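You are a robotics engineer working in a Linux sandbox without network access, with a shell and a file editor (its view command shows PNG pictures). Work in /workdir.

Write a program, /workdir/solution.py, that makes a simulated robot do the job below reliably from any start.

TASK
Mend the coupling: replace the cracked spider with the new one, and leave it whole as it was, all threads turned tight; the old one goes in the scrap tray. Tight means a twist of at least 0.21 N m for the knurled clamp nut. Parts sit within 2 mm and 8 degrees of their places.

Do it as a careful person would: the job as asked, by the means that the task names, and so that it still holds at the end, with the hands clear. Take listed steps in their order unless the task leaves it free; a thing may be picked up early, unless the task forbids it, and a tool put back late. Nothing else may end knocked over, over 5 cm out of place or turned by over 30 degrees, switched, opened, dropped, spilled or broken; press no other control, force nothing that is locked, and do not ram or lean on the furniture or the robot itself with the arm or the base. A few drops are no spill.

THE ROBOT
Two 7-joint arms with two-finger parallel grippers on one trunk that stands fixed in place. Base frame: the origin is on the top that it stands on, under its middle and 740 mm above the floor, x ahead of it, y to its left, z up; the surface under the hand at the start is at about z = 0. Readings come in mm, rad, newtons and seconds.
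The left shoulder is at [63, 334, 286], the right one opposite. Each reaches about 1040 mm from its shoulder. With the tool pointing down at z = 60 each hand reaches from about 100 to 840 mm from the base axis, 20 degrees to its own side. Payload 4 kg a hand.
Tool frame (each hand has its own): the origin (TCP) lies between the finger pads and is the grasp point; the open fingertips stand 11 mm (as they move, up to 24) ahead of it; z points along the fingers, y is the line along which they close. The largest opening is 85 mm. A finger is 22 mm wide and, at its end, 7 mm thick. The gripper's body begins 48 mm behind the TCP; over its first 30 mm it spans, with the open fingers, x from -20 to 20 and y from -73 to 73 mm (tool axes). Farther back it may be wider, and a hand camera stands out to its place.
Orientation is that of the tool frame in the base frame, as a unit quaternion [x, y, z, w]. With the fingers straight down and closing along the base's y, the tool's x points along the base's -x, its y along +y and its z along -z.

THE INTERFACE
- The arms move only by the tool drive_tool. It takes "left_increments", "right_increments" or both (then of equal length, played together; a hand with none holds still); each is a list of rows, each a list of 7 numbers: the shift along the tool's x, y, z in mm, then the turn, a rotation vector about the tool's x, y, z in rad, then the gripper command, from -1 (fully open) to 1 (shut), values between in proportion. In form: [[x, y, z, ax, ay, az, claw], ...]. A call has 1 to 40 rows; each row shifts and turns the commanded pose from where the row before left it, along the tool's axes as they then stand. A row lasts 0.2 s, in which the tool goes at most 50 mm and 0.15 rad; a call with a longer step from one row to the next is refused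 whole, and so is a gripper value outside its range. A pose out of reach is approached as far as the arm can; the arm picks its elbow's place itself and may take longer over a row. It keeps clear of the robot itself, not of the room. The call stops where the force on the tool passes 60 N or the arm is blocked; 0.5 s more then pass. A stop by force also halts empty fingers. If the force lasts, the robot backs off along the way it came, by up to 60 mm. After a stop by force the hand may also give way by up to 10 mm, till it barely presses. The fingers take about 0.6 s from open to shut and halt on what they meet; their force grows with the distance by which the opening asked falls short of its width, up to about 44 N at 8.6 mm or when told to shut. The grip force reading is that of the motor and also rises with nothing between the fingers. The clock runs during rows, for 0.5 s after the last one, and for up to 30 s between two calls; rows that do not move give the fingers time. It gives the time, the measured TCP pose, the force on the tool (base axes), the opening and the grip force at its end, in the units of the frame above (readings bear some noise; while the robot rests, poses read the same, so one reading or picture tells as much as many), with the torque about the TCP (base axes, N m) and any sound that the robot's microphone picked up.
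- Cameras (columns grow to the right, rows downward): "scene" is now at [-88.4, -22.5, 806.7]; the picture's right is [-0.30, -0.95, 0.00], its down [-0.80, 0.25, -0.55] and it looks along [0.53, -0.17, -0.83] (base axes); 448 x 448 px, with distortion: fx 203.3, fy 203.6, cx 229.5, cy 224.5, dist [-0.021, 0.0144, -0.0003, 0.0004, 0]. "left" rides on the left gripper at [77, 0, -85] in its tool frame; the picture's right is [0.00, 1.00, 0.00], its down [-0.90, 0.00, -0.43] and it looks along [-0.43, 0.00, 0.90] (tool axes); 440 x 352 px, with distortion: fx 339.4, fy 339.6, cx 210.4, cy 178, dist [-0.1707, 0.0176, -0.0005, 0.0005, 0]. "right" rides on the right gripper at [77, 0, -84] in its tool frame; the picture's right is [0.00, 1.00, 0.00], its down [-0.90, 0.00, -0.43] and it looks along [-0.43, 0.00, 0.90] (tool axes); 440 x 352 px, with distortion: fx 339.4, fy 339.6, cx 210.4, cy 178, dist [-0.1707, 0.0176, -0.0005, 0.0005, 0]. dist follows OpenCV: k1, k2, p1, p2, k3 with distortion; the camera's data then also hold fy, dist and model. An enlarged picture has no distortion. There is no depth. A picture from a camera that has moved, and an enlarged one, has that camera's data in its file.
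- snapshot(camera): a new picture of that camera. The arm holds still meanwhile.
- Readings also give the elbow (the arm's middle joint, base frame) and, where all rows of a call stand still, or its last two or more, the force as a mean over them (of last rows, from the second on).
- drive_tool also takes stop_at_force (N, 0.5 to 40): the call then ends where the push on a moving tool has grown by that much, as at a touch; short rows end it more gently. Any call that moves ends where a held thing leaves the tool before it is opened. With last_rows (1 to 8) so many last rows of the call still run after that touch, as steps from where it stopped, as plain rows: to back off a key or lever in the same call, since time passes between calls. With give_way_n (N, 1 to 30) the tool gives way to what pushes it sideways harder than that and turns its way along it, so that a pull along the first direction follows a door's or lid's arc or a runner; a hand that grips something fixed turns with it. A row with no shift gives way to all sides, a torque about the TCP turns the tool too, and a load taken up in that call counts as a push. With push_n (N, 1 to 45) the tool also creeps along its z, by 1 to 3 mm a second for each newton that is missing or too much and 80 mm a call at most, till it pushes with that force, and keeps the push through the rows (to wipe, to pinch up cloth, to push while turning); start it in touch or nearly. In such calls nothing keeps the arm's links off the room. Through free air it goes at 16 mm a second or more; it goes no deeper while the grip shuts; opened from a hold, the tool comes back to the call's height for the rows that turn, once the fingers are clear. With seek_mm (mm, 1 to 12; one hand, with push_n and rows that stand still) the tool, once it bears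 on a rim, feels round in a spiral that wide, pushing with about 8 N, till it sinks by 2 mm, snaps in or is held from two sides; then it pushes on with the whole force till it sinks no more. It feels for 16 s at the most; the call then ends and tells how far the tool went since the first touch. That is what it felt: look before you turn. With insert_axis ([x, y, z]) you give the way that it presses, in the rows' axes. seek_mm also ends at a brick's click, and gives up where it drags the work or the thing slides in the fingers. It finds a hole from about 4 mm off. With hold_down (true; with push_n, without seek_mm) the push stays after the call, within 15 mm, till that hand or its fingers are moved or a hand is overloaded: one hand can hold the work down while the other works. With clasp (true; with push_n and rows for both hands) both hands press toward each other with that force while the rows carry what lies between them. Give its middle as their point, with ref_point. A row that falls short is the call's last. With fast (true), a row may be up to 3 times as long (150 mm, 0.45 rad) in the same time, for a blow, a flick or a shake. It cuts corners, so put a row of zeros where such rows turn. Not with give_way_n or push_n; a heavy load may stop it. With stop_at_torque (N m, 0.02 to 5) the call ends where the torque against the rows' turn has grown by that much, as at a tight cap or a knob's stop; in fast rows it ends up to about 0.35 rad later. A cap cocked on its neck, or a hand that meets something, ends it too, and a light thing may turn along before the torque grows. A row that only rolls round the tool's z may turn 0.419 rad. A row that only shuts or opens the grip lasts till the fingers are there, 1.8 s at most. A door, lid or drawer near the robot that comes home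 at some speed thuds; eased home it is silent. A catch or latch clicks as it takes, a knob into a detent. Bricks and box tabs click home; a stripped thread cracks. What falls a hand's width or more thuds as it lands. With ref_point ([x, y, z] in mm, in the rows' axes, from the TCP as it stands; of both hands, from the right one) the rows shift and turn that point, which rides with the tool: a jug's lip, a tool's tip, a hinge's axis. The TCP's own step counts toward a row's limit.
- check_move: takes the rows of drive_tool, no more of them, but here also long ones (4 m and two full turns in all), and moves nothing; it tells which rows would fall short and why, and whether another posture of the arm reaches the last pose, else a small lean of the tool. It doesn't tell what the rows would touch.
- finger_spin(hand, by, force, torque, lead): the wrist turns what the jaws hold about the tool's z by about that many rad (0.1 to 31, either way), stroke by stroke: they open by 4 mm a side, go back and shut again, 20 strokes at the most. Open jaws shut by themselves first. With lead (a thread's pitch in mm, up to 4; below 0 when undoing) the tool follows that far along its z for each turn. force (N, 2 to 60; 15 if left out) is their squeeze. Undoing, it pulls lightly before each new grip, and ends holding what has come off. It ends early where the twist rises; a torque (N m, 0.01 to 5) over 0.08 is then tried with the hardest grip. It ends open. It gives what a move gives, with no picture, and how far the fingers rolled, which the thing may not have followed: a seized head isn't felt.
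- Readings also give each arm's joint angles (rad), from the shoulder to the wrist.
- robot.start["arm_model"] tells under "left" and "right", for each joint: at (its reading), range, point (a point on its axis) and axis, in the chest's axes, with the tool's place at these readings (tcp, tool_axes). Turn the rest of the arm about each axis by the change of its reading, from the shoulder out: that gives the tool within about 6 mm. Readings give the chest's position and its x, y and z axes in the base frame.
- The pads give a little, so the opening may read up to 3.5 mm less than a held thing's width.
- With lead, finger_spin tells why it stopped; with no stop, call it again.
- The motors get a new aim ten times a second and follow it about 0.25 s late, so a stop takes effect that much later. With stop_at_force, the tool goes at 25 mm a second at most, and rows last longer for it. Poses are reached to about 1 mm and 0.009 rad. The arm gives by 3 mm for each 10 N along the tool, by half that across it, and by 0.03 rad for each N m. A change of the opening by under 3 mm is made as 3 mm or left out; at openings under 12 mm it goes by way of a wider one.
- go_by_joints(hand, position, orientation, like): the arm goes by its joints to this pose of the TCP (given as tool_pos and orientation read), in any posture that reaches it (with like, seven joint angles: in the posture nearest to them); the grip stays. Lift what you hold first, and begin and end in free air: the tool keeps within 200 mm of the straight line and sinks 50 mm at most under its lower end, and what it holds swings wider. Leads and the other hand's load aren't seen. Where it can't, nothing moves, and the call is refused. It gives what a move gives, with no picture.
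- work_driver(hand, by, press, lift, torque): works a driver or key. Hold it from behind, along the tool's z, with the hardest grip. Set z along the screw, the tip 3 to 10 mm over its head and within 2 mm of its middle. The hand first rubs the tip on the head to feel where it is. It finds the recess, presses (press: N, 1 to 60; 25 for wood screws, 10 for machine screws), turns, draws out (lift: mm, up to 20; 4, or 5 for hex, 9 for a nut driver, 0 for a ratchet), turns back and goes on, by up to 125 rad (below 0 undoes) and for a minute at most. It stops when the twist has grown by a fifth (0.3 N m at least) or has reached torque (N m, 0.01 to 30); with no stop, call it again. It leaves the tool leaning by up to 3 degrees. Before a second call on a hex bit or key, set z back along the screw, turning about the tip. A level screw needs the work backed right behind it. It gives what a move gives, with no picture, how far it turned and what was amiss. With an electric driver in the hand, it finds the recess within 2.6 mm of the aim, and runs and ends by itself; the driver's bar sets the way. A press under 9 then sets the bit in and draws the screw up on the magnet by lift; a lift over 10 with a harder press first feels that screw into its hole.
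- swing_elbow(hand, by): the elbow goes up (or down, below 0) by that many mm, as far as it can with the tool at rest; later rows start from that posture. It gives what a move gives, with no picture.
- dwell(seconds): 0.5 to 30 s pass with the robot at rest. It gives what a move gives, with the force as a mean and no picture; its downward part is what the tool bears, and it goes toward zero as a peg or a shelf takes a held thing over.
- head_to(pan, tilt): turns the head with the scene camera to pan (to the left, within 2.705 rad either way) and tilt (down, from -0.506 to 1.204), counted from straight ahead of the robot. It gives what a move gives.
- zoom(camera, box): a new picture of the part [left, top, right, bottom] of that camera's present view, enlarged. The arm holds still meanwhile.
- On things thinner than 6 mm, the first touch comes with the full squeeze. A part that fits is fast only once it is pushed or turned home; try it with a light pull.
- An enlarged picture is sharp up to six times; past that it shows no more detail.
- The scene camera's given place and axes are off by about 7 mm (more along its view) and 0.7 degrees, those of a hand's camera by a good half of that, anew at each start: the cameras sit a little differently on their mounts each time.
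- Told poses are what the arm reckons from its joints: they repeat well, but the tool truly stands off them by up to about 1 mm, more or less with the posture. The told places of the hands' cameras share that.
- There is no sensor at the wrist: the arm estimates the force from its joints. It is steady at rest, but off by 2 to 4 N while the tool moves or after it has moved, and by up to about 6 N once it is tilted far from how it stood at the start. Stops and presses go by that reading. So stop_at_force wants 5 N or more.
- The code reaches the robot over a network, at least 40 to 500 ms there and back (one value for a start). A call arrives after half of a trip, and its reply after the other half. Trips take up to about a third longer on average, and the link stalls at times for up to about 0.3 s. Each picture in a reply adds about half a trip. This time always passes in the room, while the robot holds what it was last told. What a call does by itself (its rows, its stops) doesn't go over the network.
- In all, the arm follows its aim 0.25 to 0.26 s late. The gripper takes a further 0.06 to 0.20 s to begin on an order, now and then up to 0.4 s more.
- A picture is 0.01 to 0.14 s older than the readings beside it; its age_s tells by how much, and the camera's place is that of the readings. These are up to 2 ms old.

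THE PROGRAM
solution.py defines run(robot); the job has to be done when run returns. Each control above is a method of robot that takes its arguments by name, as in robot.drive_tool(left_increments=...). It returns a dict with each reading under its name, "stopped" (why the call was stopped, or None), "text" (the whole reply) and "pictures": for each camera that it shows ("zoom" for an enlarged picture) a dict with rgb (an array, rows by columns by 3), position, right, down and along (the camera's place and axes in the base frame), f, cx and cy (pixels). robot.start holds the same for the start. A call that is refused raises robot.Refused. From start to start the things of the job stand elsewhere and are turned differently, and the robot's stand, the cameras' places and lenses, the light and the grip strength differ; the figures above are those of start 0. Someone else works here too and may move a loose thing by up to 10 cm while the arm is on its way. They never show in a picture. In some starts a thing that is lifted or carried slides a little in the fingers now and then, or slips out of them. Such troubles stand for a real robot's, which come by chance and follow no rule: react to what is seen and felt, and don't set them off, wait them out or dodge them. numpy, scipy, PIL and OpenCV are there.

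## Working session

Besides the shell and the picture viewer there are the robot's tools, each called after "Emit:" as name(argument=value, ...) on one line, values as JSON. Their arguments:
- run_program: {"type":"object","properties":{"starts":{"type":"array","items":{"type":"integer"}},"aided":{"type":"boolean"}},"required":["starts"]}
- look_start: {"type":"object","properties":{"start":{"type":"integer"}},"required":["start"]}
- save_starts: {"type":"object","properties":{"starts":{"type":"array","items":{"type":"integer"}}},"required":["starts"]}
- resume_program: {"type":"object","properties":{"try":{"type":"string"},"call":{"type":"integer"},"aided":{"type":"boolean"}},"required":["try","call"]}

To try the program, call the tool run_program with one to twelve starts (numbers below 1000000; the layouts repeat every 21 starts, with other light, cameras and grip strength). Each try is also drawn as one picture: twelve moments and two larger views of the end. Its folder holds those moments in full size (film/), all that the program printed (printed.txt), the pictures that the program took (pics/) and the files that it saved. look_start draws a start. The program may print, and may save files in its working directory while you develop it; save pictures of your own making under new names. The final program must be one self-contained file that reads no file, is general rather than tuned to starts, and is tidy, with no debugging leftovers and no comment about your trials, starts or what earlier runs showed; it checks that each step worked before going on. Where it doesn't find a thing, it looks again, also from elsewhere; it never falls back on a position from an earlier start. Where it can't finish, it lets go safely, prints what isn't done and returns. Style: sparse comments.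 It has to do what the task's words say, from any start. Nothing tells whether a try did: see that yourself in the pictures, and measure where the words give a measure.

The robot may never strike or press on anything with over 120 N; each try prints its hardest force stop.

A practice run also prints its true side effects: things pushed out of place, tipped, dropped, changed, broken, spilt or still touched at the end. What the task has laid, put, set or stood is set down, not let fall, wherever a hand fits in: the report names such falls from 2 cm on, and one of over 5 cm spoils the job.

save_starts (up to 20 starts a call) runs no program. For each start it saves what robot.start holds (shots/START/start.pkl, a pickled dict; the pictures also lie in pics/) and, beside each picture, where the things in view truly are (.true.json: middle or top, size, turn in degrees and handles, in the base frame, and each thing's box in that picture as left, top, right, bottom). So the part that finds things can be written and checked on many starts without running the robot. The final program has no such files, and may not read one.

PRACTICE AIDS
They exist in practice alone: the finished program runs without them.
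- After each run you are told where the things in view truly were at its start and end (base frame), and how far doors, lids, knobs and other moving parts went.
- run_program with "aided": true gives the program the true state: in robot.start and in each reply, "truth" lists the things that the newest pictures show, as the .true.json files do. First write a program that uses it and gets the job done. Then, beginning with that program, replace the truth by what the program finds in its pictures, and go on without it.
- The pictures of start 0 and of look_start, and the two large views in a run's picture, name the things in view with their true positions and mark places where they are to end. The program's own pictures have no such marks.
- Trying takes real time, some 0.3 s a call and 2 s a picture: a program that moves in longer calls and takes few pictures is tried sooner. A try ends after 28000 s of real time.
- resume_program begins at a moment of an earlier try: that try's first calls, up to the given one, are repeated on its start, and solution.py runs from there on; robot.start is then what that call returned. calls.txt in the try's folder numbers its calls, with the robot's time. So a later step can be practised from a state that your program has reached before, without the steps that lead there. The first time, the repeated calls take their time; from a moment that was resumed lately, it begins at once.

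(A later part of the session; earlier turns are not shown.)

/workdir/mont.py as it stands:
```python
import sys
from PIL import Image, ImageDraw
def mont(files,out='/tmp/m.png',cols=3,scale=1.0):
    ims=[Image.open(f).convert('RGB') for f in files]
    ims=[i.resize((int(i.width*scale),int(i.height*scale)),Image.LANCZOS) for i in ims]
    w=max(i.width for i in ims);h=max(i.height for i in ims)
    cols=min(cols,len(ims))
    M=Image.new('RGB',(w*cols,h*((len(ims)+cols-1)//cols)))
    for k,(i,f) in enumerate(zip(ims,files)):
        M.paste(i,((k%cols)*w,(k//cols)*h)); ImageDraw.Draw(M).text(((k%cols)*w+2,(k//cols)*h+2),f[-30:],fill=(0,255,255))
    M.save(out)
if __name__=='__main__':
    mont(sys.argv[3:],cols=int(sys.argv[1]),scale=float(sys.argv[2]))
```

Emit:
run_program(starts=[15,18,5,14,11,9], aided=true)

```text
start 15: the program ran to its end; ended at 33 s after 24 calls; force stops 0; side effects: none; picture: runs/008_start15/film.png
truly, at the start (base frame, mm): coupling stand middle [300.0, -156.0, 52.0], turned -98.0 degrees; new spider middle [158.0, -310.0, 16.0], turned -167.0 degrees; upper coupling hub middle [300.0, -156.0, 74.0], turned -38.0 degrees; knurled clamp nut middle [300.0, -156.0, 100.0], turned -98.0 degrees; scrap top [440.0, -365.0, 4.0], turned -90.0 degrees; scrap tray middle [440.0, -365.0, 13.0], turned -90.0 degrees; coupling leaflet middle [613.0, -273.0, 133.0], turned -89.0 degrees; parts board middle [253.0, -396.0, 10.0], turned -89.0 degrees; limiter leaflet middle [609.0, 185.0, 133.0], turned -90.0 degrees; limiter stand middle [320.0, 60.0, 40.0], turned -90.0 degrees; pressure plate middle [425.0, 220.0, 27.0], turned -55.0 degrees; plate sprocket middle [335.0, 220.0, 27.0], turned -90.0 degrees
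truly, at the end (base frame, mm): coupling stand middle [300.0, -156.0, 52.0], turned -98.0 degrees; new spider middle [158.0, -310.0, 16.0], turned -167.0 degrees; upper coupling hub middle [300.0, -156.0, 74.0], turned -38.0 degrees; knurled clamp nut middle [300.0, -156.0, 100.0], turned -98.0 degrees; cracked spider middle [300.0, -156.0, 62.0], turned -98.0 degrees; scrap top [440.0, -365.0, 4.0], turned -90.0 degrees; scrap tray middle [440.0, -365.0, 13.0], turned -90.0 degrees; coupling leaflet middle [613.0, -273.0, 133.0], turned -89.0 degrees; parts board middle [253.0, -396.0, 10.0], turned -89.0 degrees; friction lining middle [335.0, 310.0, 26.0], turned -90.0 degrees; knurled adjusting nut middle [425.0, 310.0, 20.0], turned -90.0 degrees; wooden mallet middle [530.0, 485.0, 30.0], turned -2.0 degrees; bronze centre bush middle [245.0, 310.0, 27.0], turned -90.0 degrees; parts board middle [335.0, 265.0, 14.0], turned -90.0 degrees; pressure plate middle [425.0, 220.0, 27.0], turned -55.0 degrees; plate sprocket middle [335.0, 220.0, 27.0], turned -90.0 degrees
0.0, -156.0, 52.0], 'size': [150.0, 110.0, 103.0], 'yaw': -98.0, 'tilt': 0, 'foot_top_z': [0.0, 103.0]}, {'name': 'new spider', 'centre': [158.0, -310.0, 16.0], 'size': [54.0, 56.0, 16.0], 'yaw': -167.0, 'tilt': 18, 'foot_top_z': [-1.0, 34.0]}, {'name': 'upper coupling hub', 'centre': [300.0, -156.0, 74.0], 'size': [54.0, 54.0, 35.0], 'yaw': -38.0, 'tilt': 0, 'foot_top_z': [57.0, 92.0]}, {'name': 'knurled clamp nut', 'centre': [300.0, -156.0, 100.0], 'size': [32.0, 32.0, 17.0], 'yaw': -98.0, 'tilt': 0, 'foot_top_z': [92.0, 109.0]}, {'name': 'scrap', 'top': [440.0, -365.0, 4.0], 'size': [134.0, 104.0], 'yaw': -90.0}, {'name': 'scrap tray', 'centre': [440.0, -365.0, 13.0], 'size': [140.0, 110.0, 25.0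], 'yaw': -90.0, 'tilt': 0, 'foot_top_z': [0.0, 25.0]}, {'name': 'coupling leaflet', 'centre': [613.0, -273.0, 133.0], 'size': [420.0, 193.0, 265.0], 'yaw': -89.0, 'tilt': 0, 'foot_top_z': [0.0, 265.0]}, {'name': 'parts board', 'centre': [253.0, -396.0, 10.0], 'size': [180.0, 160.0, 20.0], 'yaw': -89.0, 'tilt': 0, 'foot_top_z': [0.0, 20.0]}, {'name': 'limiter leaflet', 'centre': [609.0, 185.0, 133.0], 'size': [420.0, 193.0, 265.0], 'yaw': -90.0, 'tilt': 0, 'foot_top_z': [0.0, 265.0]}, {'name': 'limiter stand', 'centre': [320.0, 60.0, 40.0], 'size': [150.0, 110.0, 79.0], 'yaw': -90.0, 'tilt': 0, 'foot_top_z': [0.0, 79.0]}, {'name': 'pressure plate', 'centre': [425.0, 220.0, 27.0], 'size': [44.0, 44.0, 6.0], 'yaw': -55.0, 'tilt': 0, 'foot_top_z': [24.0, 30.0]}, {'name': 'plate sprocket', 'centre': [335.0, 220.0, 27.0], 'size': [59.0, 58.0, 6.0], 'yaw': -90.0, 'tilt': 0, 'foot_top_z': [24.0, 30.0]}], 'pictures': {}}
v t13.8 [300, -155.8, 150.4] [-0.   0.2 85.1] F[0.1, -2.8, -0.4] Tz0.16 w85.2 q7 -2.229  ['2.00 times; it has an f, cx and cy of its own']
v t15.9 [301, -155.8, 150] [1.000e-01 0.000e+00 1.731e+02] F[-1.1, -0.8, 0.6] Tz0.12 w85.2 q7 -1.276  ['2.00 times; it has an f, cx and cy of its own']
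v t18.0 [300.6, -155.1, 149.8] [ -0.1   0.4 -99.4] F[0.2, -1.4, 0.2] Tz0.03 w85.2 q7 -0.307  ['2.00 times; it has an f, cx and cy of its own']
v t20.4 [300.1, -156.2, 150.3] [ -0.1   0.2 -11.7] F[0.5, -0.8, -0.8] Tz0.17 w85.2 q7 0.958  ['2.00 times; it has an f, cx and cy of its own']
[-0.351, 0.188, -1.105, 2.037, 0.197, 1.025, 0.553] [126.1, -363.0, 700.2]
spider t28.6 [158.3, -309.5, 100.1] [-1.000e-01 -3.250e+01 -1.652e+02] F[0, -1.5, -0.1] Tz0.14 w85.2 q7 -0.421  
tray t32.9 [440.9, -364.7, 170.3] [-0.1  0.1 89.4] F[-0.1, -2, 1.4] Tz0.0 w85.2 q7 -1.583  ['taken']

start 18: the program ran to its end; ended at 43 s after 25 calls; force stops 0; side effects: none; picture: runs/008_start18/film.png
truly, at the start (base frame, mm): coupling stand middle [186.0, 110.0, 52.0], turned -102.0 degrees; new spider middle [236.0, -134.0, 17.0], turned 79.0 degrees; upper coupling hub middle [186.0, 110.0, 74.0], turned -42.0 degrees; knurled clamp nut middle [186.0, 110.0, 100.0], turned -102.0 degrees; cracked spider middle [186.0, 110.0, 62.0], turned -102.0 degrees; scrap top [335.0, 107.0, 4.0], turned 90.0 degrees; coupling leaflet middle [543.0, -80.0, 133.0], turned -93.0 degrees; parts board middle [322.0, -162.0, 10.0], turned -98.0 degrees; scrap tray middle [335.0, 107.0, 13.0], turned 90.0 degrees; limiter stand middle [270.0, 310.0, 40.0], turned -90.0 degrees; limiter leaflet middle [559.0, 435.0, 133.0], turned -90.0 degrees; plate sprocket middle [285.0, 470.0, 27.0], turned -90.0 degrees; pressure plate middle [375.0, 470.0, 27.0], turned -55.0 degrees
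truly, at the end (base frame, mm): coupling stand middle [186.0, 110.0, 52.0], turned -102.0 degrees; new spider middle [236.0, -134.0, 17.0], turned 79.0 degrees; upper coupling hub middle [186.0, 110.0, 74.0], turned -42.0 degrees; knurled clamp nut middle [186.0, 110.0, 100.0], turned -102.0 degrees; cracked spider middle [186.0, 110.0, 62.0], turned -102.0 degrees; scrap top [335.0, 107.0, 4.0], turned 90.0 degrees; scrap tray middle [335.0, 107.0, 13.0], turned 90.0 degrees; limiter stand middle [270.0, 310.0, 40.0], turned -90.0 degrees; coupling leaflet middle [543.0, -80.0, 133.0], turned -93.0 degrees; pressure plate middle [375.0, 470.0, 27.0], turned -55.0 degrees; knurled adjusting nut middle [375.0, 560.0, 20.0], turned -90.0 degrees; limiter leaflet middle [559.0, 435.0, 133.0], turned -90.0 degrees; parts board middle [322.0, -162.0, 10.0], turned -98.0 degrees; friction lining middle [285.0, 560.0, 26.0], turned -90.0 degrees; plate sprocket middle [285.0, 470.0, 27.0], turned -90.0 degrees; parts board middle [285.0, 515.0, 14.0], turned -90.0 degrees
size': [54.0, 56.0, 16.0], 'yaw': 79.0, 'tilt': 21, 'foot_top_z': [-1.0, 35.0]}, {'name': 'upper coupling hub', 'centre': [186.0, 110.0, 74.0], 'size': [54.0, 54.0, 35.0], 'yaw': -42.0, 'tilt': 0, 'foot_top_z': [57.0, 92.0]}, {'name': 'knurled clamp nut', 'centre': [186.0, 110.0, 100.0], 'size': [32.0, 32.0, 17.0], 'yaw': -102.0, 'tilt': 0, 'foot_top_z': [92.0, 109.0]}, {'name': 'cracked spider', 'centre': [186.0, 110.0, 62.0], 'size': [54.0, 56.0, 16.0], 'yaw': -102.0, 'tilt': 0, 'foot_top_z': [54.0, 70.0]}, {'name': 'scrap', 'top': [335.0, 107.0, 4.0], 'size': [134.0, 104.0], 'yaw': 90.0}, {'name': 'coupling leaflet', 'centre': [543.0, -80.0, 133.0], 'size': [420.0, 193.0, 265.0], 'yaw': -93.0, 'tilt': 0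, 'foot_top_z': [0.0, 265.0]}, {'name': 'parts board', 'centre': [322.0, -162.0, 10.0], 'size': [180.0, 160.0, 20.0], 'yaw': -98.0, 'tilt': 0, 'foot_top_z': [0.0, 20.0]}, {'name': 'scrap tray', 'centre': [335.0, 107.0, 13.0], 'size': [140.0, 110.0, 25.0], 'yaw': 90.0, 'tilt': 0, 'foot_top_z': [0.0, 25.0]}, {'name': 'limiter stand', 'centre': [270.0, 310.0, 40.0], 'size': [150.0, 110.0, 79.0], 'yaw': -90.0, 'tilt': 0, 'foot_top_z': [0.0, 79.0]}, {'name': 'limiter leaflet', 'centre': [559.0, 435.0, 133.0], 'size': [420.0, 193.0, 265.0], 'yaw': -90.0, 'tilt': 0, 'foot_top_z': [0.0, 265.0]}, {'name': 'plate sprocket', 'centre': [285.0, 470.0, 27.0], 'size': [59.0, 58.0, 6.0], 'yaw': -90.0, 'tilt': 0, 'foot_top_z': [24.0, 30.0]}, {'name': 'pressure plate', 'centre': [375.0, 470.0, 27.0], 'size': [44.0, 44.0, 6.0], 'yaw': -55.0, 'tilt': 0, 'foot_top_z': [24.0, 30.0]}], 'pictures': {}}
v t23.2 [185.3, 111.5, 150.8] [1.000e-01 1.000e-01 1.227e+02] F[-2.2, 0.3, -0.5] Tz0.04 w85.3 q7 -2.553  ['2.00 times; it has an f, cx and cy of its own']
v t25.4 [185.9, 111.3, 151.5] [-1.000e-01  1.000e-01 -1.491e+02] F[-0.4, 0.4, 0.2] Tz-0.04 w85.3 q7 -1.428  ['2.02 times; it has an f, cx and cy of its own']
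v t27.8 [185.3, 111.3, 150.7] [  0.3   0.  -61.8] F[-2, 2.5, 1.5] Tz-0.03 w85.3 q7 -0.194  ['2.01 times; it has an f, cx and cy of its own']
v t30.2 [185, 111.4, 150.4] [ 0.3 -0.1 25.9] F[-1.9, -0.3, 1.8] Tz-0.01 w85.3 q7 1.251  ['2.00 times; it has an f, cx and cy of its own']
[0.737, 0.571, -0.89, 1.562, 0.463, 1.225, 0.361] [231.1, -186.2, 641.9]
spider t39.0 [236.5, -133, 99.9] [-0.000e+00 -1.000e-01 -1.308e+02] F[-0.3, 1, 1.3] Tz0.08 w85.3 q7 -0.361  
tray t42.5 [334.4, 108.6, 170.7] [ 2.000e-01 -1.000e-01  1.525e+02] F[-1.3, -0.4, 2.7] Tz0.0 w85.3 q7 -1.58  ['taken']

start 5: the program ran to its end; ended at 29 s after 24 calls; force stops 0; side effects: none; picture: runs/008_start5/film.png
truly, at the start (base frame, mm): coupling stand middle [351.0, -157.0, 52.0], turned -152.0 degrees; new spider middle [169.0, -347.0, 20.0], turned -109.0 degrees; upper coupling hub middle [351.0, -157.0, 74.0], turned -92.0 degrees; knurled clamp nut middle [351.0, -157.0, 100.0], turned -152.0 degrees; cracked spider middle [351.0, -157.0, 62.0], turned -152.0 degrees; scrap top [440.0, -365.0, 4.0], turned -90.0 degrees; limiter stand middle [320.0, 60.0, 40.0], turned -90.0 degrees; limiter leaflet middle [609.0, 185.0, 133.0], turned -90.0 degrees; scrap tray middle [440.0, -365.0, 13.0], turned -90.0 degrees; coupling leaflet middle [609.0, -285.0, 133.0], turned -90.0 degrees; parts board middle [247.0, -403.0, 10.0], turned -91.0 degrees; pressure plate middle [425.0, 220.0, 27.0], turned -55.0 degrees; plate sprocket middle [335.0, 220.0, 27.0], turned -90.0 degrees
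truly, at the end (base frame, mm): coupling stand middle [351.0, -157.0, 52.0], turned -152.0 degrees; new spider middle [169.0, -347.0, 20.0], turned -109.0 degrees; upper coupling hub middle [351.0, -157.0, 74.0], turned -92.0 degrees; knurled clamp nut middle [351.0, -157.0, 100.0], turned -152.0 degrees; cracked spider middle [351.0, -157.0, 62.0], turned -152.0 degrees; scrap top [440.0, -365.0, 4.0], turned -90.0 degrees; scrap tray middle [440.0, -365.0, 13.0], turned -90.0 degrees; coupling leaflet middle [609.0, -285.0, 133.0], turned -90.0 degrees; parts board middle [247.0, -403.0, 10.0], turned -91.0 degrees; friction lining middle [335.0, 310.0, 26.0], turned -90.0 degrees; knurled adjusting nut middle [425.0, 310.0, 20.0], turned -90.0 degrees; wooden mallet middle [530.0, 485.0, 30.0], turned -2.0 degrees; bronze centre bush middle [245.0, 310.0, 27.0], turned -90.0 degrees; parts board middle [335.0, 265.0, 14.0], turned -90.0 degrees; plate sprocket middle [335.0, 220.0, 27.0], turned -90.0 degrees; pressure plate middle [425.0, 220.0, 27.0], turned -55.0 degrees
re': [169.0, -347.0, 20.0], 'size': [54.0, 56.0, 16.0], 'yaw': -109.0, 'tilt': 0, 'foot_top_z': [12.0, 28.0]}, {'name': 'upper coupling hub', 'centre': [351.0, -157.0, 74.0], 'size': [54.0, 54.0, 35.0], 'yaw': -92.0, 'tilt': 0, 'foot_top_z': [57.0, 92.0]}, {'name': 'knurled clamp nut', 'centre': [351.0, -157.0, 100.0], 'size': [32.0, 32.0, 17.0], 'yaw': -152.0, 'tilt': 0, 'foot_top_z': [92.0, 109.0]}, {'name': 'cracked spider', 'centre': [351.0, -157.0, 62.0], 'size': [54.0, 56.0, 16.0], 'yaw': -152.0, 'tilt': 0, 'foot_top_z': [54.0, 70.0]}, {'name': 'scrap', 'top': [440.0, -365.0, 4.0], 'size': [134.0, 104.0], 'yaw': -90.0}, {'name': 'limiter stand', 'centre': [320.0, 60.0, 40.0], 'size': [150.0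, 110.0, 79.0], 'yaw': -90.0, 'tilt': 0, 'foot_top_z': [0.0, 79.0]}, {'name': 'limiter leaflet', 'centre': [609.0, 185.0, 133.0], 'size': [420.0, 193.0, 265.0], 'yaw': -90.0, 'tilt': 0, 'foot_top_z': [0.0, 265.0]}, {'name': 'scrap tray', 'centre': [440.0, -365.0, 13.0], 'size': [140.0, 110.0, 25.0], 'yaw': -90.0, 'tilt': 0, 'foot_top_z': [0.0, 25.0]}, {'name': 'coupling leaflet', 'centre': [609.0, -285.0, 133.0], 'size': [420.0, 193.0, 265.0], 'yaw': -90.0, 'tilt': 0, 'foot_top_z': [0.0, 265.0]}, {'name': 'parts board', 'centre': [247.0, -403.0, 10.0], 'size': [180.0, 160.0, 20.0], 'yaw': -91.0, 'tilt': 0, 'foot_top_z': [0.0, 20.0]}, {'name': 'pressure plate', 'centre': [425.0, 220.0, 27.0], 'size': [44.0, 44.0, 6.0], 'yaw': -55.0, 'tilt': 0, 'foot_top_z': [24.0, 30.0]}, {'name': 'plate sprocket', 'centre': [335.0, 220.0, 27.0], 'size': [59.0, 58.0, 6.0], 'yaw': -90.0, 'tilt': 0, 'foot_top_z': [24.0, 30.0]}], 'pictures': {}}
v t10.9 [350.7, -157.2, 149.9] [-0.   0.2 79.7] F[0.5, 0, 1.5] Tz0.13 w85.3 q7 -2.258  ['2.00 times; it has an f, cx and cy of its own']
v t12.8 [351.6, -157.5, 149.9] [  0.   -0.2 167.6] F[1.2, 1, -0.4] Tz0.1 w85.3 q7 -1.403  ['2.00 times; it has an f, cx and cy of its own']
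v t14.9 [351, -157, 150.7] [-2.000e-01  1.000e-01 -1.047e+02] F[1, 1.4, 0.9] Tz-0.02 w85.3 q7 -0.391  ['2.01 times; it has an f, cx and cy of its own']
v t17.1 [351.2, -156.5, 149.7] [ -0.1   0.1 -17. ] F[0.7, 1.5, -0.6] Tz0.03 w85.3 q7 0.96  ['1.99 times; it has an f, cx and cy of its own']
[-0.38, 0.386, -1.196, 1.92, 0.401, 1.105, 0.333] [199.0, -396.0, 677.9]
spider t25.0 [168.3, -346.7, 99.9] [-1.00e-01 -3.06e+01  1.74e+02] F[-1, 0.4, -0.1] Tz0.13 w85.3 q7 -0.408  
tray t28.5 [440.5, -365.2, 169.7] [ 0.2  0.1 89.7] F[0.4, 1.2, -0.6] Tz-0.02 w85.3 q7 -1.634  ['taken']

start 14: the program ran to its end; ended at 46 s after 25 calls; force stops 0; side effects: none; picture: runs/008_start14/film.png
truly, at the start (base frame, mm): coupling stand middle [125.0, -142.0, 52.0], turned -149.0 degrees; new spider middle [354.0, -155.0, 8.0], turned -122.0 degrees; upper coupling hub middle [125.0, -142.0, 74.0], turned -89.0 degrees; knurled clamp nut middle [125.0, -142.0, 100.0], turned -149.0 degrees; scrap top [390.0, -365.0, 4.0], turned -90.0 degrees; limiter leaflet middle [559.0, 185.0, 133.0], turned -90.0 degrees; coupling leaflet middle [564.0, -277.0, 133.0], turned -90.0 degrees; scrap tray middle [390.0, -365.0, 13.0], turned -90.0 degrees; limiter stand middle [270.0, 60.0, 40.0], turned -90.0 degrees; pressure plate middle [375.0, 220.0, 27.0], turned -55.0 degrees; parts board middle [225.0, -365.0, 10.0], turned -90.0 degrees; plate sprocket middle [285.0, 220.0, 27.0], turned -90.0 degrees
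truly, at the end (base frame, mm): coupling stand middle [125.0, -142.0, 52.0], turned -149.0 degrees; new spider middle [354.0, -155.0, 8.0], turned -122.0 degrees; upper coupling hub middle [125.0, -142.0, 74.0], turned -89.0 degrees; knurled clamp nut middle [125.0, -142.0, 100.0], turned -149.0 degrees; cracked spider middle [125.0, -142.0, 62.0], turned -149.0 degrees; scrap top [390.0, -365.0, 4.0], turned -90.0 degrees; scrap tray middle [390.0, -365.0, 13.0], turned -90.0 degrees; coupling leaflet middle [564.0, -277.0, 133.0], turned -90.0 degrees; parts board middle [225.0, -365.0, 10.0], turned -90.0 degrees; knurled adjusting nut middle [375.0, 310.0, 20.0], turned -90.0 degrees; friction lining middle [285.0, 310.0, 26.0], turned -90.0 degrees; pressure plate middle [375.0, 220.0, 27.0], turned -55.0 degrees; wooden mallet middle [480.0, 485.0, 30.0], turned -2.0 degrees; parts board middle [285.0, 265.0, 14.0], turned -90.0 degrees; plate sprocket middle [285.0, 220.0, 27.0], turned -90.0 degrees; bronze centre bush middle [195.0, 310.0, 27.0], turned -90.0 degrees
2.0, 52.0], 'size': [150.0, 110.0, 103.0], 'yaw': -149.0, 'tilt': 0, 'foot_top_z': [0.0, 103.0]}, {'name': 'new spider', 'centre': [354.0, -155.0, 8.0], 'size': [54.0, 56.0, 16.0], 'yaw': -122.0, 'tilt': 0, 'foot_top_z': [0.0, 16.0]}, {'name': 'upper coupling hub', 'centre': [125.0, -142.0, 74.0], 'size': [54.0, 54.0, 35.0], 'yaw': -89.0, 'tilt': 0, 'foot_top_z': [57.0, 92.0]}, {'name': 'knurled clamp nut', 'centre': [125.0, -142.0, 100.0], 'size': [32.0, 32.0, 17.0], 'yaw': -149.0, 'tilt': 0, 'foot_top_z': [92.0, 109.0]}, {'name': 'scrap', 'top': [390.0, -365.0, 4.0], 'size': [134.0, 104.0], 'yaw': -90.0}, {'name': 'limiter leaflet', 'centre': [559.0, 185.0, 133.0], 'size': [420.0, 193.0, 265.0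], 'yaw': -90.0, 'tilt': 0, 'foot_top_z': [0.0, 265.0]}, {'name': 'coupling leaflet', 'centre': [564.0, -277.0, 133.0], 'size': [420.0, 193.0, 265.0], 'yaw': -90.0, 'tilt': 0, 'foot_top_z': [0.0, 265.0]}, {'name': 'scrap tray', 'centre': [390.0, -365.0, 13.0], 'size': [140.0, 110.0, 25.0], 'yaw': -90.0, 'tilt': 0, 'foot_top_z': [0.0, 25.0]}, {'name': 'limiter stand', 'centre': [270.0, 60.0, 40.0], 'size': [150.0, 110.0, 79.0], 'yaw': -90.0, 'tilt': 0, 'foot_top_z': [0.0, 79.0]}, {'name': 'pressure plate', 'centre': [375.0, 220.0, 27.0], 'size': [44.0, 44.0, 6.0], 'yaw': -55.0, 'tilt': 0, 'foot_top_z': [24.0, 30.0]}, {'name': 'parts board', 'centre': [225.0, -365.0, 10.0], 'size': [180.0, 160.0, 20.0], 'yaw': -90.0, 'tilt': 0, 'foot_top_z': [0.0, 20.0]}, {'name': 'plate sprocket', 'centre': [285.0, 220.0, 27.0], 'size': [59.0, 58.0, 6.0], 'yaw': -90.0, 'tilt': 0, 'foot_top_z': [24.0, 30.0]}], 'pictures': {}}
v t15.0 [124.9, -141, 150.4] [  0.2  -0.2 -34.3] F[-0.5, -0.6, 0.3] Tz0.08 w85.1 q7 1.906  ['2.01 times; it has an f, cx and cy of its own']
v t17.3 [125.3, -141.3, 150.3] [-0.1 -0.2 53.6] F[-1.2, -0.3, 0.7] Tz0.03 w85.1 q7 1.084  ['2.00 times; it has an f, cx and cy of its own']
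v t20.6 [123.7, -142, 150.5] [1.000e-01 0.000e+00 1.408e+02] F[-1.1, 0.4, 1.1] Tz0.0 w85.1 q7 -0.164  ['2.00 times; it has an f, cx and cy of its own']
v t23.6 [124.5, -141.9, 150.2] [ 1.000e-01 -0.000e+00 -1.311e+02] F[-1.3, 0, 0.2] Tz0.01 w85.1 q7 -1.7  ['2.00 times; it has an f, cx and cy of its own']
[1.295, 0.473, -0.213, 1.504, 0.106, 1.176, -0.843] [117.0, 148.0, 661.0]
spider t40.9 [354.7, -154.8, 99.8] [ 1.000e-01 -1.000e-01 -1.488e+02] F[0, 0.9, 1.2] Tz0.01 w85.1 q7 -0.206  
tray t45.9 [390.4, -365.5, 170.3] [-0.2 -0.2 88.7] F[-0.4, 0.5, 0.1] Tz-0.15 w85.1 q7 -1.361  ['taken']

start 11: the program ran to its end; ended at 41 s after 25 calls; force stops 0; side effects: none; picture: runs/008_start11/film.png
truly, at the start (base frame, mm): coupling stand middle [156.0, 92.0, 52.0], turned -80.0 degrees; new spider middle [213.0, -157.0, 20.0], turned 113.0 degrees; upper coupling hub middle [156.0, 92.0, 74.0], turned -20.0 degrees; knurled clamp nut middle [156.0, 92.0, 100.0], turned -80.0 degrees; scrap top [352.0, 111.0, 4.0], turned 62.0 degrees; coupling leaflet middle [559.0, -14.0, 133.0], turned -90.0 degrees; limiter leaflet middle [559.0, 435.0, 133.0], turned -90.0 degrees; limiter stand middle [270.0, 310.0, 40.0], turned -90.0 degrees; pressure plate middle [375.0, 470.0, 27.0], turned -55.0 degrees; scrap tray middle [352.0, 111.0, 13.0], turned 62.0 degrees; parts board middle [230.0, -130.0, 10.0], turned -115.0 degrees; plate sprocket middle [285.0, 470.0, 27.0], turned -90.0 degrees; knurled adjusting nut middle [375.0, 560.0, 20.0], turned -90.0 degrees; parts board middle [285.0, 515.0, 14.0], turned -90.0 degrees; friction lining middle [285.0, 560.0, 26.0], turned -90.0 degrees
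truly, at the end (base frame, mm): coupling stand middle [156.0, 92.0, 52.0], turned -80.0 degrees; new spider middle [213.0, -157.0, 20.0], turned 113.0 degrees; upper coupling hub middle [156.0, 92.0, 74.0], turned -20.0 degrees; knurled clamp nut middle [156.0, 92.0, 100.0], turned -80.0 degrees; cracked spider middle [156.0, 92.0, 62.0], turned -80.0 degrees; scrap top [352.0, 111.0, 4.0], turned 62.0 degrees; scrap tray middle [352.0, 111.0, 13.0], turned 62.0 degrees; coupling leaflet middle [559.0, -14.0, 133.0], turned -90.0 degrees; limiter stand middle [270.0, 310.0, 40.0], turned -90.0 degrees; pressure plate middle [375.0, 470.0, 27.0], turned -55.0 degrees; knurled adjusting nut middle [375.0, 560.0, 20.0], turned -90.0 degrees; limiter leaflet middle [559.0, 435.0, 133.0], turned -90.0 degrees; parts board middle [230.0, -130.0, 10.0], turned -115.0 degrees; friction lining middle [285.0, 560.0, 26.0], turned -90.0 degrees; plate sprocket middle [285.0, 470.0, 27.0], turned -90.0 degrees; parts board middle [285.0, 515.0, 14.0], turned -90.0 degrees
, 'centre': [156.0, 92.0, 100.0], 'size': [32.0, 32.0, 17.0], 'yaw': -80.0, 'tilt': 0, 'foot_top_z': [92.0, 109.0]}, {'name': 'scrap', 'top': [352.0, 111.0, 4.0], 'size': [134.0, 104.0], 'yaw': 62.0}, {'name': 'coupling leaflet', 'centre': [559.0, -14.0, 133.0], 'size': [420.0, 193.0, 265.0], 'yaw': -90.0, 'tilt': 0, 'foot_top_z': [0.0, 265.0]}, {'name': 'limiter leaflet', 'centre': [559.0, 435.0, 133.0], 'size': [420.0, 193.0, 265.0], 'yaw': -90.0, 'tilt': 0, 'foot_top_z': [0.0, 265.0]}, {'name': 'limiter stand', 'centre': [270.0, 310.0, 40.0], 'size': [150.0, 110.0, 79.0], 'yaw': -90.0, 'tilt': 0, 'foot_top_z': [0.0, 79.0]}, {'name': 'pressure plate', 'centre': [375.0, 470.0, 27.0], 'size': [44.0, 44.0, 6.0],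 'yaw': -55.0, 'tilt': 0, 'foot_top_z': [24.0, 30.0]}, {'name': 'scrap tray', 'centre': [352.0, 111.0, 13.0], 'size': [140.0, 110.0, 25.0], 'yaw': 62.0, 'tilt': 0, 'foot_top_z': [0.0, 25.0]}, {'name': 'parts board', 'centre': [230.0, -130.0, 10.0], 'size': [180.0, 160.0, 20.0], 'yaw': -115.0, 'tilt': 0, 'foot_top_z': [0.0, 20.0]}, {'name': 'plate sprocket', 'centre': [285.0, 470.0, 27.0], 'size': [59.0, 58.0, 6.0], 'yaw': -90.0, 'tilt': 0, 'foot_top_z': [24.0, 30.0]}, {'name': 'knurled adjusting nut', 'centre': [375.0, 560.0, 20.0], 'size': [42.0, 42.0, 16.0], 'yaw': -90.0, 'tilt': 0, 'foot_top_z': [12.0, 28.0]}, {'name': 'parts board', 'centre': [285.0, 515.0, 14.0], 'size': [180.0, 270.0, 27.0], 'yaw': -90.0, 'tilt': 0, 'foot_top_z': [0.0, 27.0]}, {'name': 'friction lining', 'centre': [285.0, 560.0, 26.0], 'size': [44.0, 44.0, 4.0], 'yaw': -90.0, 'tilt': 0, 'foot_top_z': [24.0, 28.0]}], 'pictures': {}}
v t21.2 [155.4, 91.2, 149.5] [2.000e-01 1.000e-01 1.259e+02] F[-0.1, -0.8, 0] Tz0.11 w85.2 q7 -2.529  ['1.99 times; it has an f, cx and cy of its own']
v t23.5 [155.3, 91.1, 149.6] [   0.     0.  -146.5] F[1, -1, -0.4] Tz-0.03 w85.2 q7 -1.545  ['1.99 times; it has an f, cx and cy of its own']
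v t25.9 [155.1, 91.2, 149] [ -0.1  -0.2 -58.6] F[-0.3, -0.1, 0] Tz0.09 w85.2 q7 -0.258  ['1.98 times; it has an f, cx and cy of its own']
v t28.5 [155.1, 90.7, 149.5] [ 0.1 -0.  29.1] F[-0.6, -1.7, -0.8] Tz0.06 w85.2 q7 1.171  ['2.00 times; it has an f, cx and cy of its own']
[0.707, 0.553, -0.991, 1.646, 0.487, 1.211, 0.314] [229.9, -196.0, 647.2]
spider t36.6 [212.6, -157.8, 99.6] [   0.    -5.9 -130.3] F[-0.7, 0, 1.2] Tz0.02 w85.2 q7 -0.394  
tray t40.2 [351.1, 111, 170.1] [ 1.000e-01 -1.000e-01  1.511e+02] F[-1.3, -2, -0.9] Tz0.01 w85.2 q7 -1.607  ['taken']

start 9: the program ran to its end; ended at 30 s after 24 calls; force stops 0; side effects: none; picture: runs/008_start9/film.png
truly, at the start (base frame, mm): coupling stand middle [160.0, -54.0, 52.0], turned -87.0 degrees; new spider middle [404.0, -6.0, 8.0], turned 47.0 degrees; upper coupling hub middle [160.0, -54.0, 74.0], turned -27.0 degrees; knurled clamp nut middle [160.0, -54.0, 100.0], turned -87.0 degrees; scrap top [440.0, -265.0, 4.0], turned -90.0 degrees; coupling leaflet middle [610.0, -206.0, 133.0], turned -89.0 degrees; limiter leaflet middle [609.0, 285.0, 133.0], turned -90.0 degrees; limiter stand middle [320.0, 160.0, 40.0], turned -90.0 degrees; scrap tray middle [440.0, -265.0, 13.0], turned -90.0 degrees; pressure plate middle [425.0, 320.0, 27.0], turned -55.0 degrees; parts board middle [275.0, -265.0, 10.0], turned -90.0 degrees
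truly, at the end (base frame, mm): coupling stand middle [160.0, -54.0, 52.0], turned -87.0 degrees; new spider middle [404.0, -6.0, 8.0], turned 47.0 degrees; upper coupling hub middle [160.0, -54.0, 74.0], turned -27.0 degrees; knurled clamp nut middle [160.0, -54.0, 100.0], turned -87.0 degrees; scrap top [440.0, -265.0, 4.0], turned -90.0 degrees; scrap tray middle [440.0, -265.0, 13.0], turned -90.0 degrees; coupling leaflet middle [610.0, -206.0, 133.0], turned -89.0 degrees; parts board middle [275.0, -265.0, 10.0], turned -90.0 degrees; friction lining middle [335.0, 410.0, 26.0], turned -90.0 degrees; knurled adjusting nut middle [425.0, 410.0, 20.0], turned -90.0 degrees; bronze centre bush middle [245.0, 410.0, 27.0], turned -90.0 degrees; parts board middle [335.0, 365.0, 14.0], turned -90.0 degrees; plate sprocket middle [335.0, 320.0, 27.0], turned -90.0 degrees; pressure plate middle [425.0, 320.0, 27.0], turned -55.0 degrees; wooden mallet middle [530.0, 585.0, 30.0], turned -2.0 degrees; friction lining middle [245.0, 320.0, 26.0], turned -90.0 degrees
.0]}
{'stopped': None, 'text': 'every row is in reach', 'every row is in reach': '', 'truth': [{'name': 'coupling stand', 'centre': [160.0, -54.0, 52.0], 'size': [150.0, 110.0, 103.0], 'yaw': -87.0, 'tilt': 0, 'foot_top_z': [0.0, 103.0]}, {'name': 'new spider', 'centre': [404.0, -6.0, 8.0], 'size': [54.0, 56.0, 16.0], 'yaw': 47.0, 'tilt': 0, 'foot_top_z': [0.0, 16.0]}, {'name': 'upper coupling hub', 'centre': [160.0, -54.0, 74.0], 'size': [54.0, 54.0, 35.0], 'yaw': -27.0, 'tilt': 0, 'foot_top_z': [57.0, 92.0]}, {'name': 'knurled clamp nut', 'centre': [160.0, -54.0, 100.0], 'size': [32.0, 32.0, 17.0], 'yaw': -87.0, 'tilt': 0, 'foot_top_z': [92.0, 109.0]}, {'name': 'scrap', 'top': [440.0, -265.0, 4.0], 'size':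 [134.0, 104.0], 'yaw': -90.0}, {'name': 'coupling leaflet', 'centre': [610.0, -206.0, 133.0], 'size': [420.0, 193.0, 265.0], 'yaw': -89.0, 'tilt': 0, 'foot_top_z': [0.0, 265.0]}, {'name': 'limiter leaflet', 'centre': [609.0, 285.0, 133.0], 'size': [420.0, 193.0, 265.0], 'yaw': -90.0, 'tilt': 0, 'foot_top_z': [0.0, 265.0]}, {'name': 'limiter stand', 'centre': [320.0, 160.0, 40.0], 'size': [150.0, 110.0, 79.0], 'yaw': -90.0, 'tilt': 0, 'foot_top_z': [0.0, 79.0]}, {'name': 'scrap tray', 'centre': [440.0, -265.0, 13.0], 'size': [140.0, 110.0, 25.0], 'yaw': -90.0, 'tilt': 0, 'foot_top_z': [0.0, 25.0]}, {'name': 'pressure plate', 'centre': [425.0, 320.0, 27.0], 'size': [44.0, 44.0, 6.0], 'yaw': -55.0, 'tilt': 0, 'foot_top_z': [24.0, 30.0]}, {'name': 'parts board', 'centre': [275.0, -265.0, 10.0], 'size': [180.0, 160.0, 20.0], 'yaw': -90.0, 'tilt': 0, 'foot_top_z': [0.0, 20.0]}], 'pictures': {}}
v t12.5 [160.1, -54.1, 148.6] [2.000e-01 1.000e-01 1.189e+02] F[1.7, -1.3, -0.1] Tz0.04 w85.2 q7 -2.323  ['1.97 times; it has an f, cx and cy of its own']
v t14.4 [160.2, -53.8, 148.7] [ 1.000e-01  2.000e-01 -1.531e+02] F[1.5, -0.8, 1.1] Tz0.06 w85.2 q7 -1.372  ['1.99 times; it has an f, cx and cy of its own']
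v t16.3 [160.5, -53.9, 149.4] [ -0.1   0.1 -65.3] F[0.7, -0.5, 2.1] Tz-0.04 w85.2 q7 -0.258  ['1.99 times; it has an f, cx and cy of its own']
v t18.4 [159.9, -54.1, 149.7] [ 0.1 -0.  22.4] F[-0.3, 0.5, 0.5] Tz-0.03 w85.2 q7 0.977  ['1.99 times; it has an f, cx and cy of its own']
[0.307, 0.161, -1.019, 2.04, 0.164, 1.023, 0.588] [122.0, -319.0, 701.9]
spider t25.9 [403.3, -5.5, 99.3] [ 1.00e-01 -0.00e+00 -1.36e+02] F[1.4, 1.1, 0.9] Tz0.03 w85.2 q7 -0.321  
tray t30.3 [440.2, -265.4, 169.4] [ -0.   -0.2 104.3] F[1.9, 0.3, 0.7] Tz-0.14 w85.2 q7 -1.436  ['taken']
```

```bash
cd /workdir; ls -d runs/*; cat runs/*start15/printed.txt | cut -c1-700
```

```text
runs/002_start0
runs/003_start0
runs/004_start0
runs/005_start0
runs/006_start0
runs/007_start0
runs/008_start11
runs/008_start14
runs/008_start15
runs/008_start18
runs/008_start5
runs/008_start9
{'name': 'new spider', 'centre': [158.0, -310.0, 16.0], 'size': [54.0, 56.0, 16.0], 'yaw': -167.0, 'tilt': 18, 'foot_top_z': [-1.0, 34.0]}
{'stopped': None, 'text': 'every row is in reach', 'every row is in reach': '', 'truth': [{'name': 'coupling stand', 'centre': [300.0, -156.0, 52.0], 'size': [150.0, 110.0, 103.0], 'yaw': -98.0, 'tilt': 0, 'foot_top_z': [0.0, 103.0]}, {'name': 'new spider', 'centre': [158.0, -310.0, 16.0], 'size': [54.0, 56.0, 16.0], 'yaw': -167.0, 'tilt': 18, 'foot_top_z': [-1.0, 34.0]}, {'name': 'upper coupling hub', 'centre': [300.0, -156.0, 74.0], 'size': [54.0, 54.0, 35.0], 'yaw': -38.0, 'tilt': 0, 'foot_top_z': [57.0, 92.0]}, {'name': 'knurled clamp nut', 'centre': [300.0, -156.0, 100.0], 'size': [32.0, 32.0, 17.0], 'yaw': -98.0, 'tilt': 0, 'foot_top_z': [92.0, 109.0]}, {'name': 'scrap', 'top': [440.0,
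v t13.8 [300, -155.8, 150.4] [-0.   0.2 85.1] F[0.1, -2.8, -0.4] Tz0.16 w85.2 q7 -2.229  ['2.00 times; it has an f, cx and cy of its own']
v t15.9 [301, -155.8, 150] [1.000e-01 0.000e+00 1.731e+02] F[-1.1, -0.8, 0.6] Tz0.12 w85.2 q7 -1.276  ['2.00 times; it has an f, cx and cy of its own']
v t18.0 [300.6, -155.1, 149.8] [ -0.1   0.4 -99.4] F[0.2, -1.4, 0.2] Tz0.03 w85.2 q7 -0.307  ['2.00 times; it has an f, cx and cy of its own']
v t20.4 [300.1, -156.2, 150.3] [ -0.1   0.2 -11.7] F[0.5, -0.8, -0.8] Tz0.17 w85.2 q7 0.958  ['2.00 times; it has an f, cx and cy of its own']
[-0.351, 0.188, -1.105, 2.037, 0.197, 1.025, 0.553] [126.1, -363.0, 700.2]
spider t28.6 [158.3, -309.5, 100.1] [-1.000e-01 -3.250e+01 -1.652e+02] F[0, -1.5, -0.1] Tz0.14 w85.2 q7 -0.421  
tray t32.9 [440.9, -364.7, 170.3] [-0.1  0.1 89.4] F[-0.1, -2, 1.4] Tz0.0 w85.2 q7 -1.583  ['taken']
```

```bash
cd /workdir; ls runs/008_start15/pics/*.png | xargs -n1 basename | tr '\n' ' '; python3 - <<'E'
import glob,sys
from mont import mont
fs=[]
for s in (15,18,5,14,11,9):
    z=sorted(glob.glob(f'runs/008_start{s}/pics/*_zoom.png')); r=sorted(glob.glob(f'runs/008_start{s}/pics/*_right.png'))
    fs+=[z[0],z[1],z[3],z[6],r[-1]]
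mont(fs,cols=5,scale=0.72)
E
```

```text
000_left.png 000_right.png 000_scene.png 005_scene.png 006_zoom.png 010_zoom.png 012_zoom.png 014_zoom.png 017_zoom.png 020_zoom.png 021_right.png 025_zoom.png 026_right.png 029_right.png 
```

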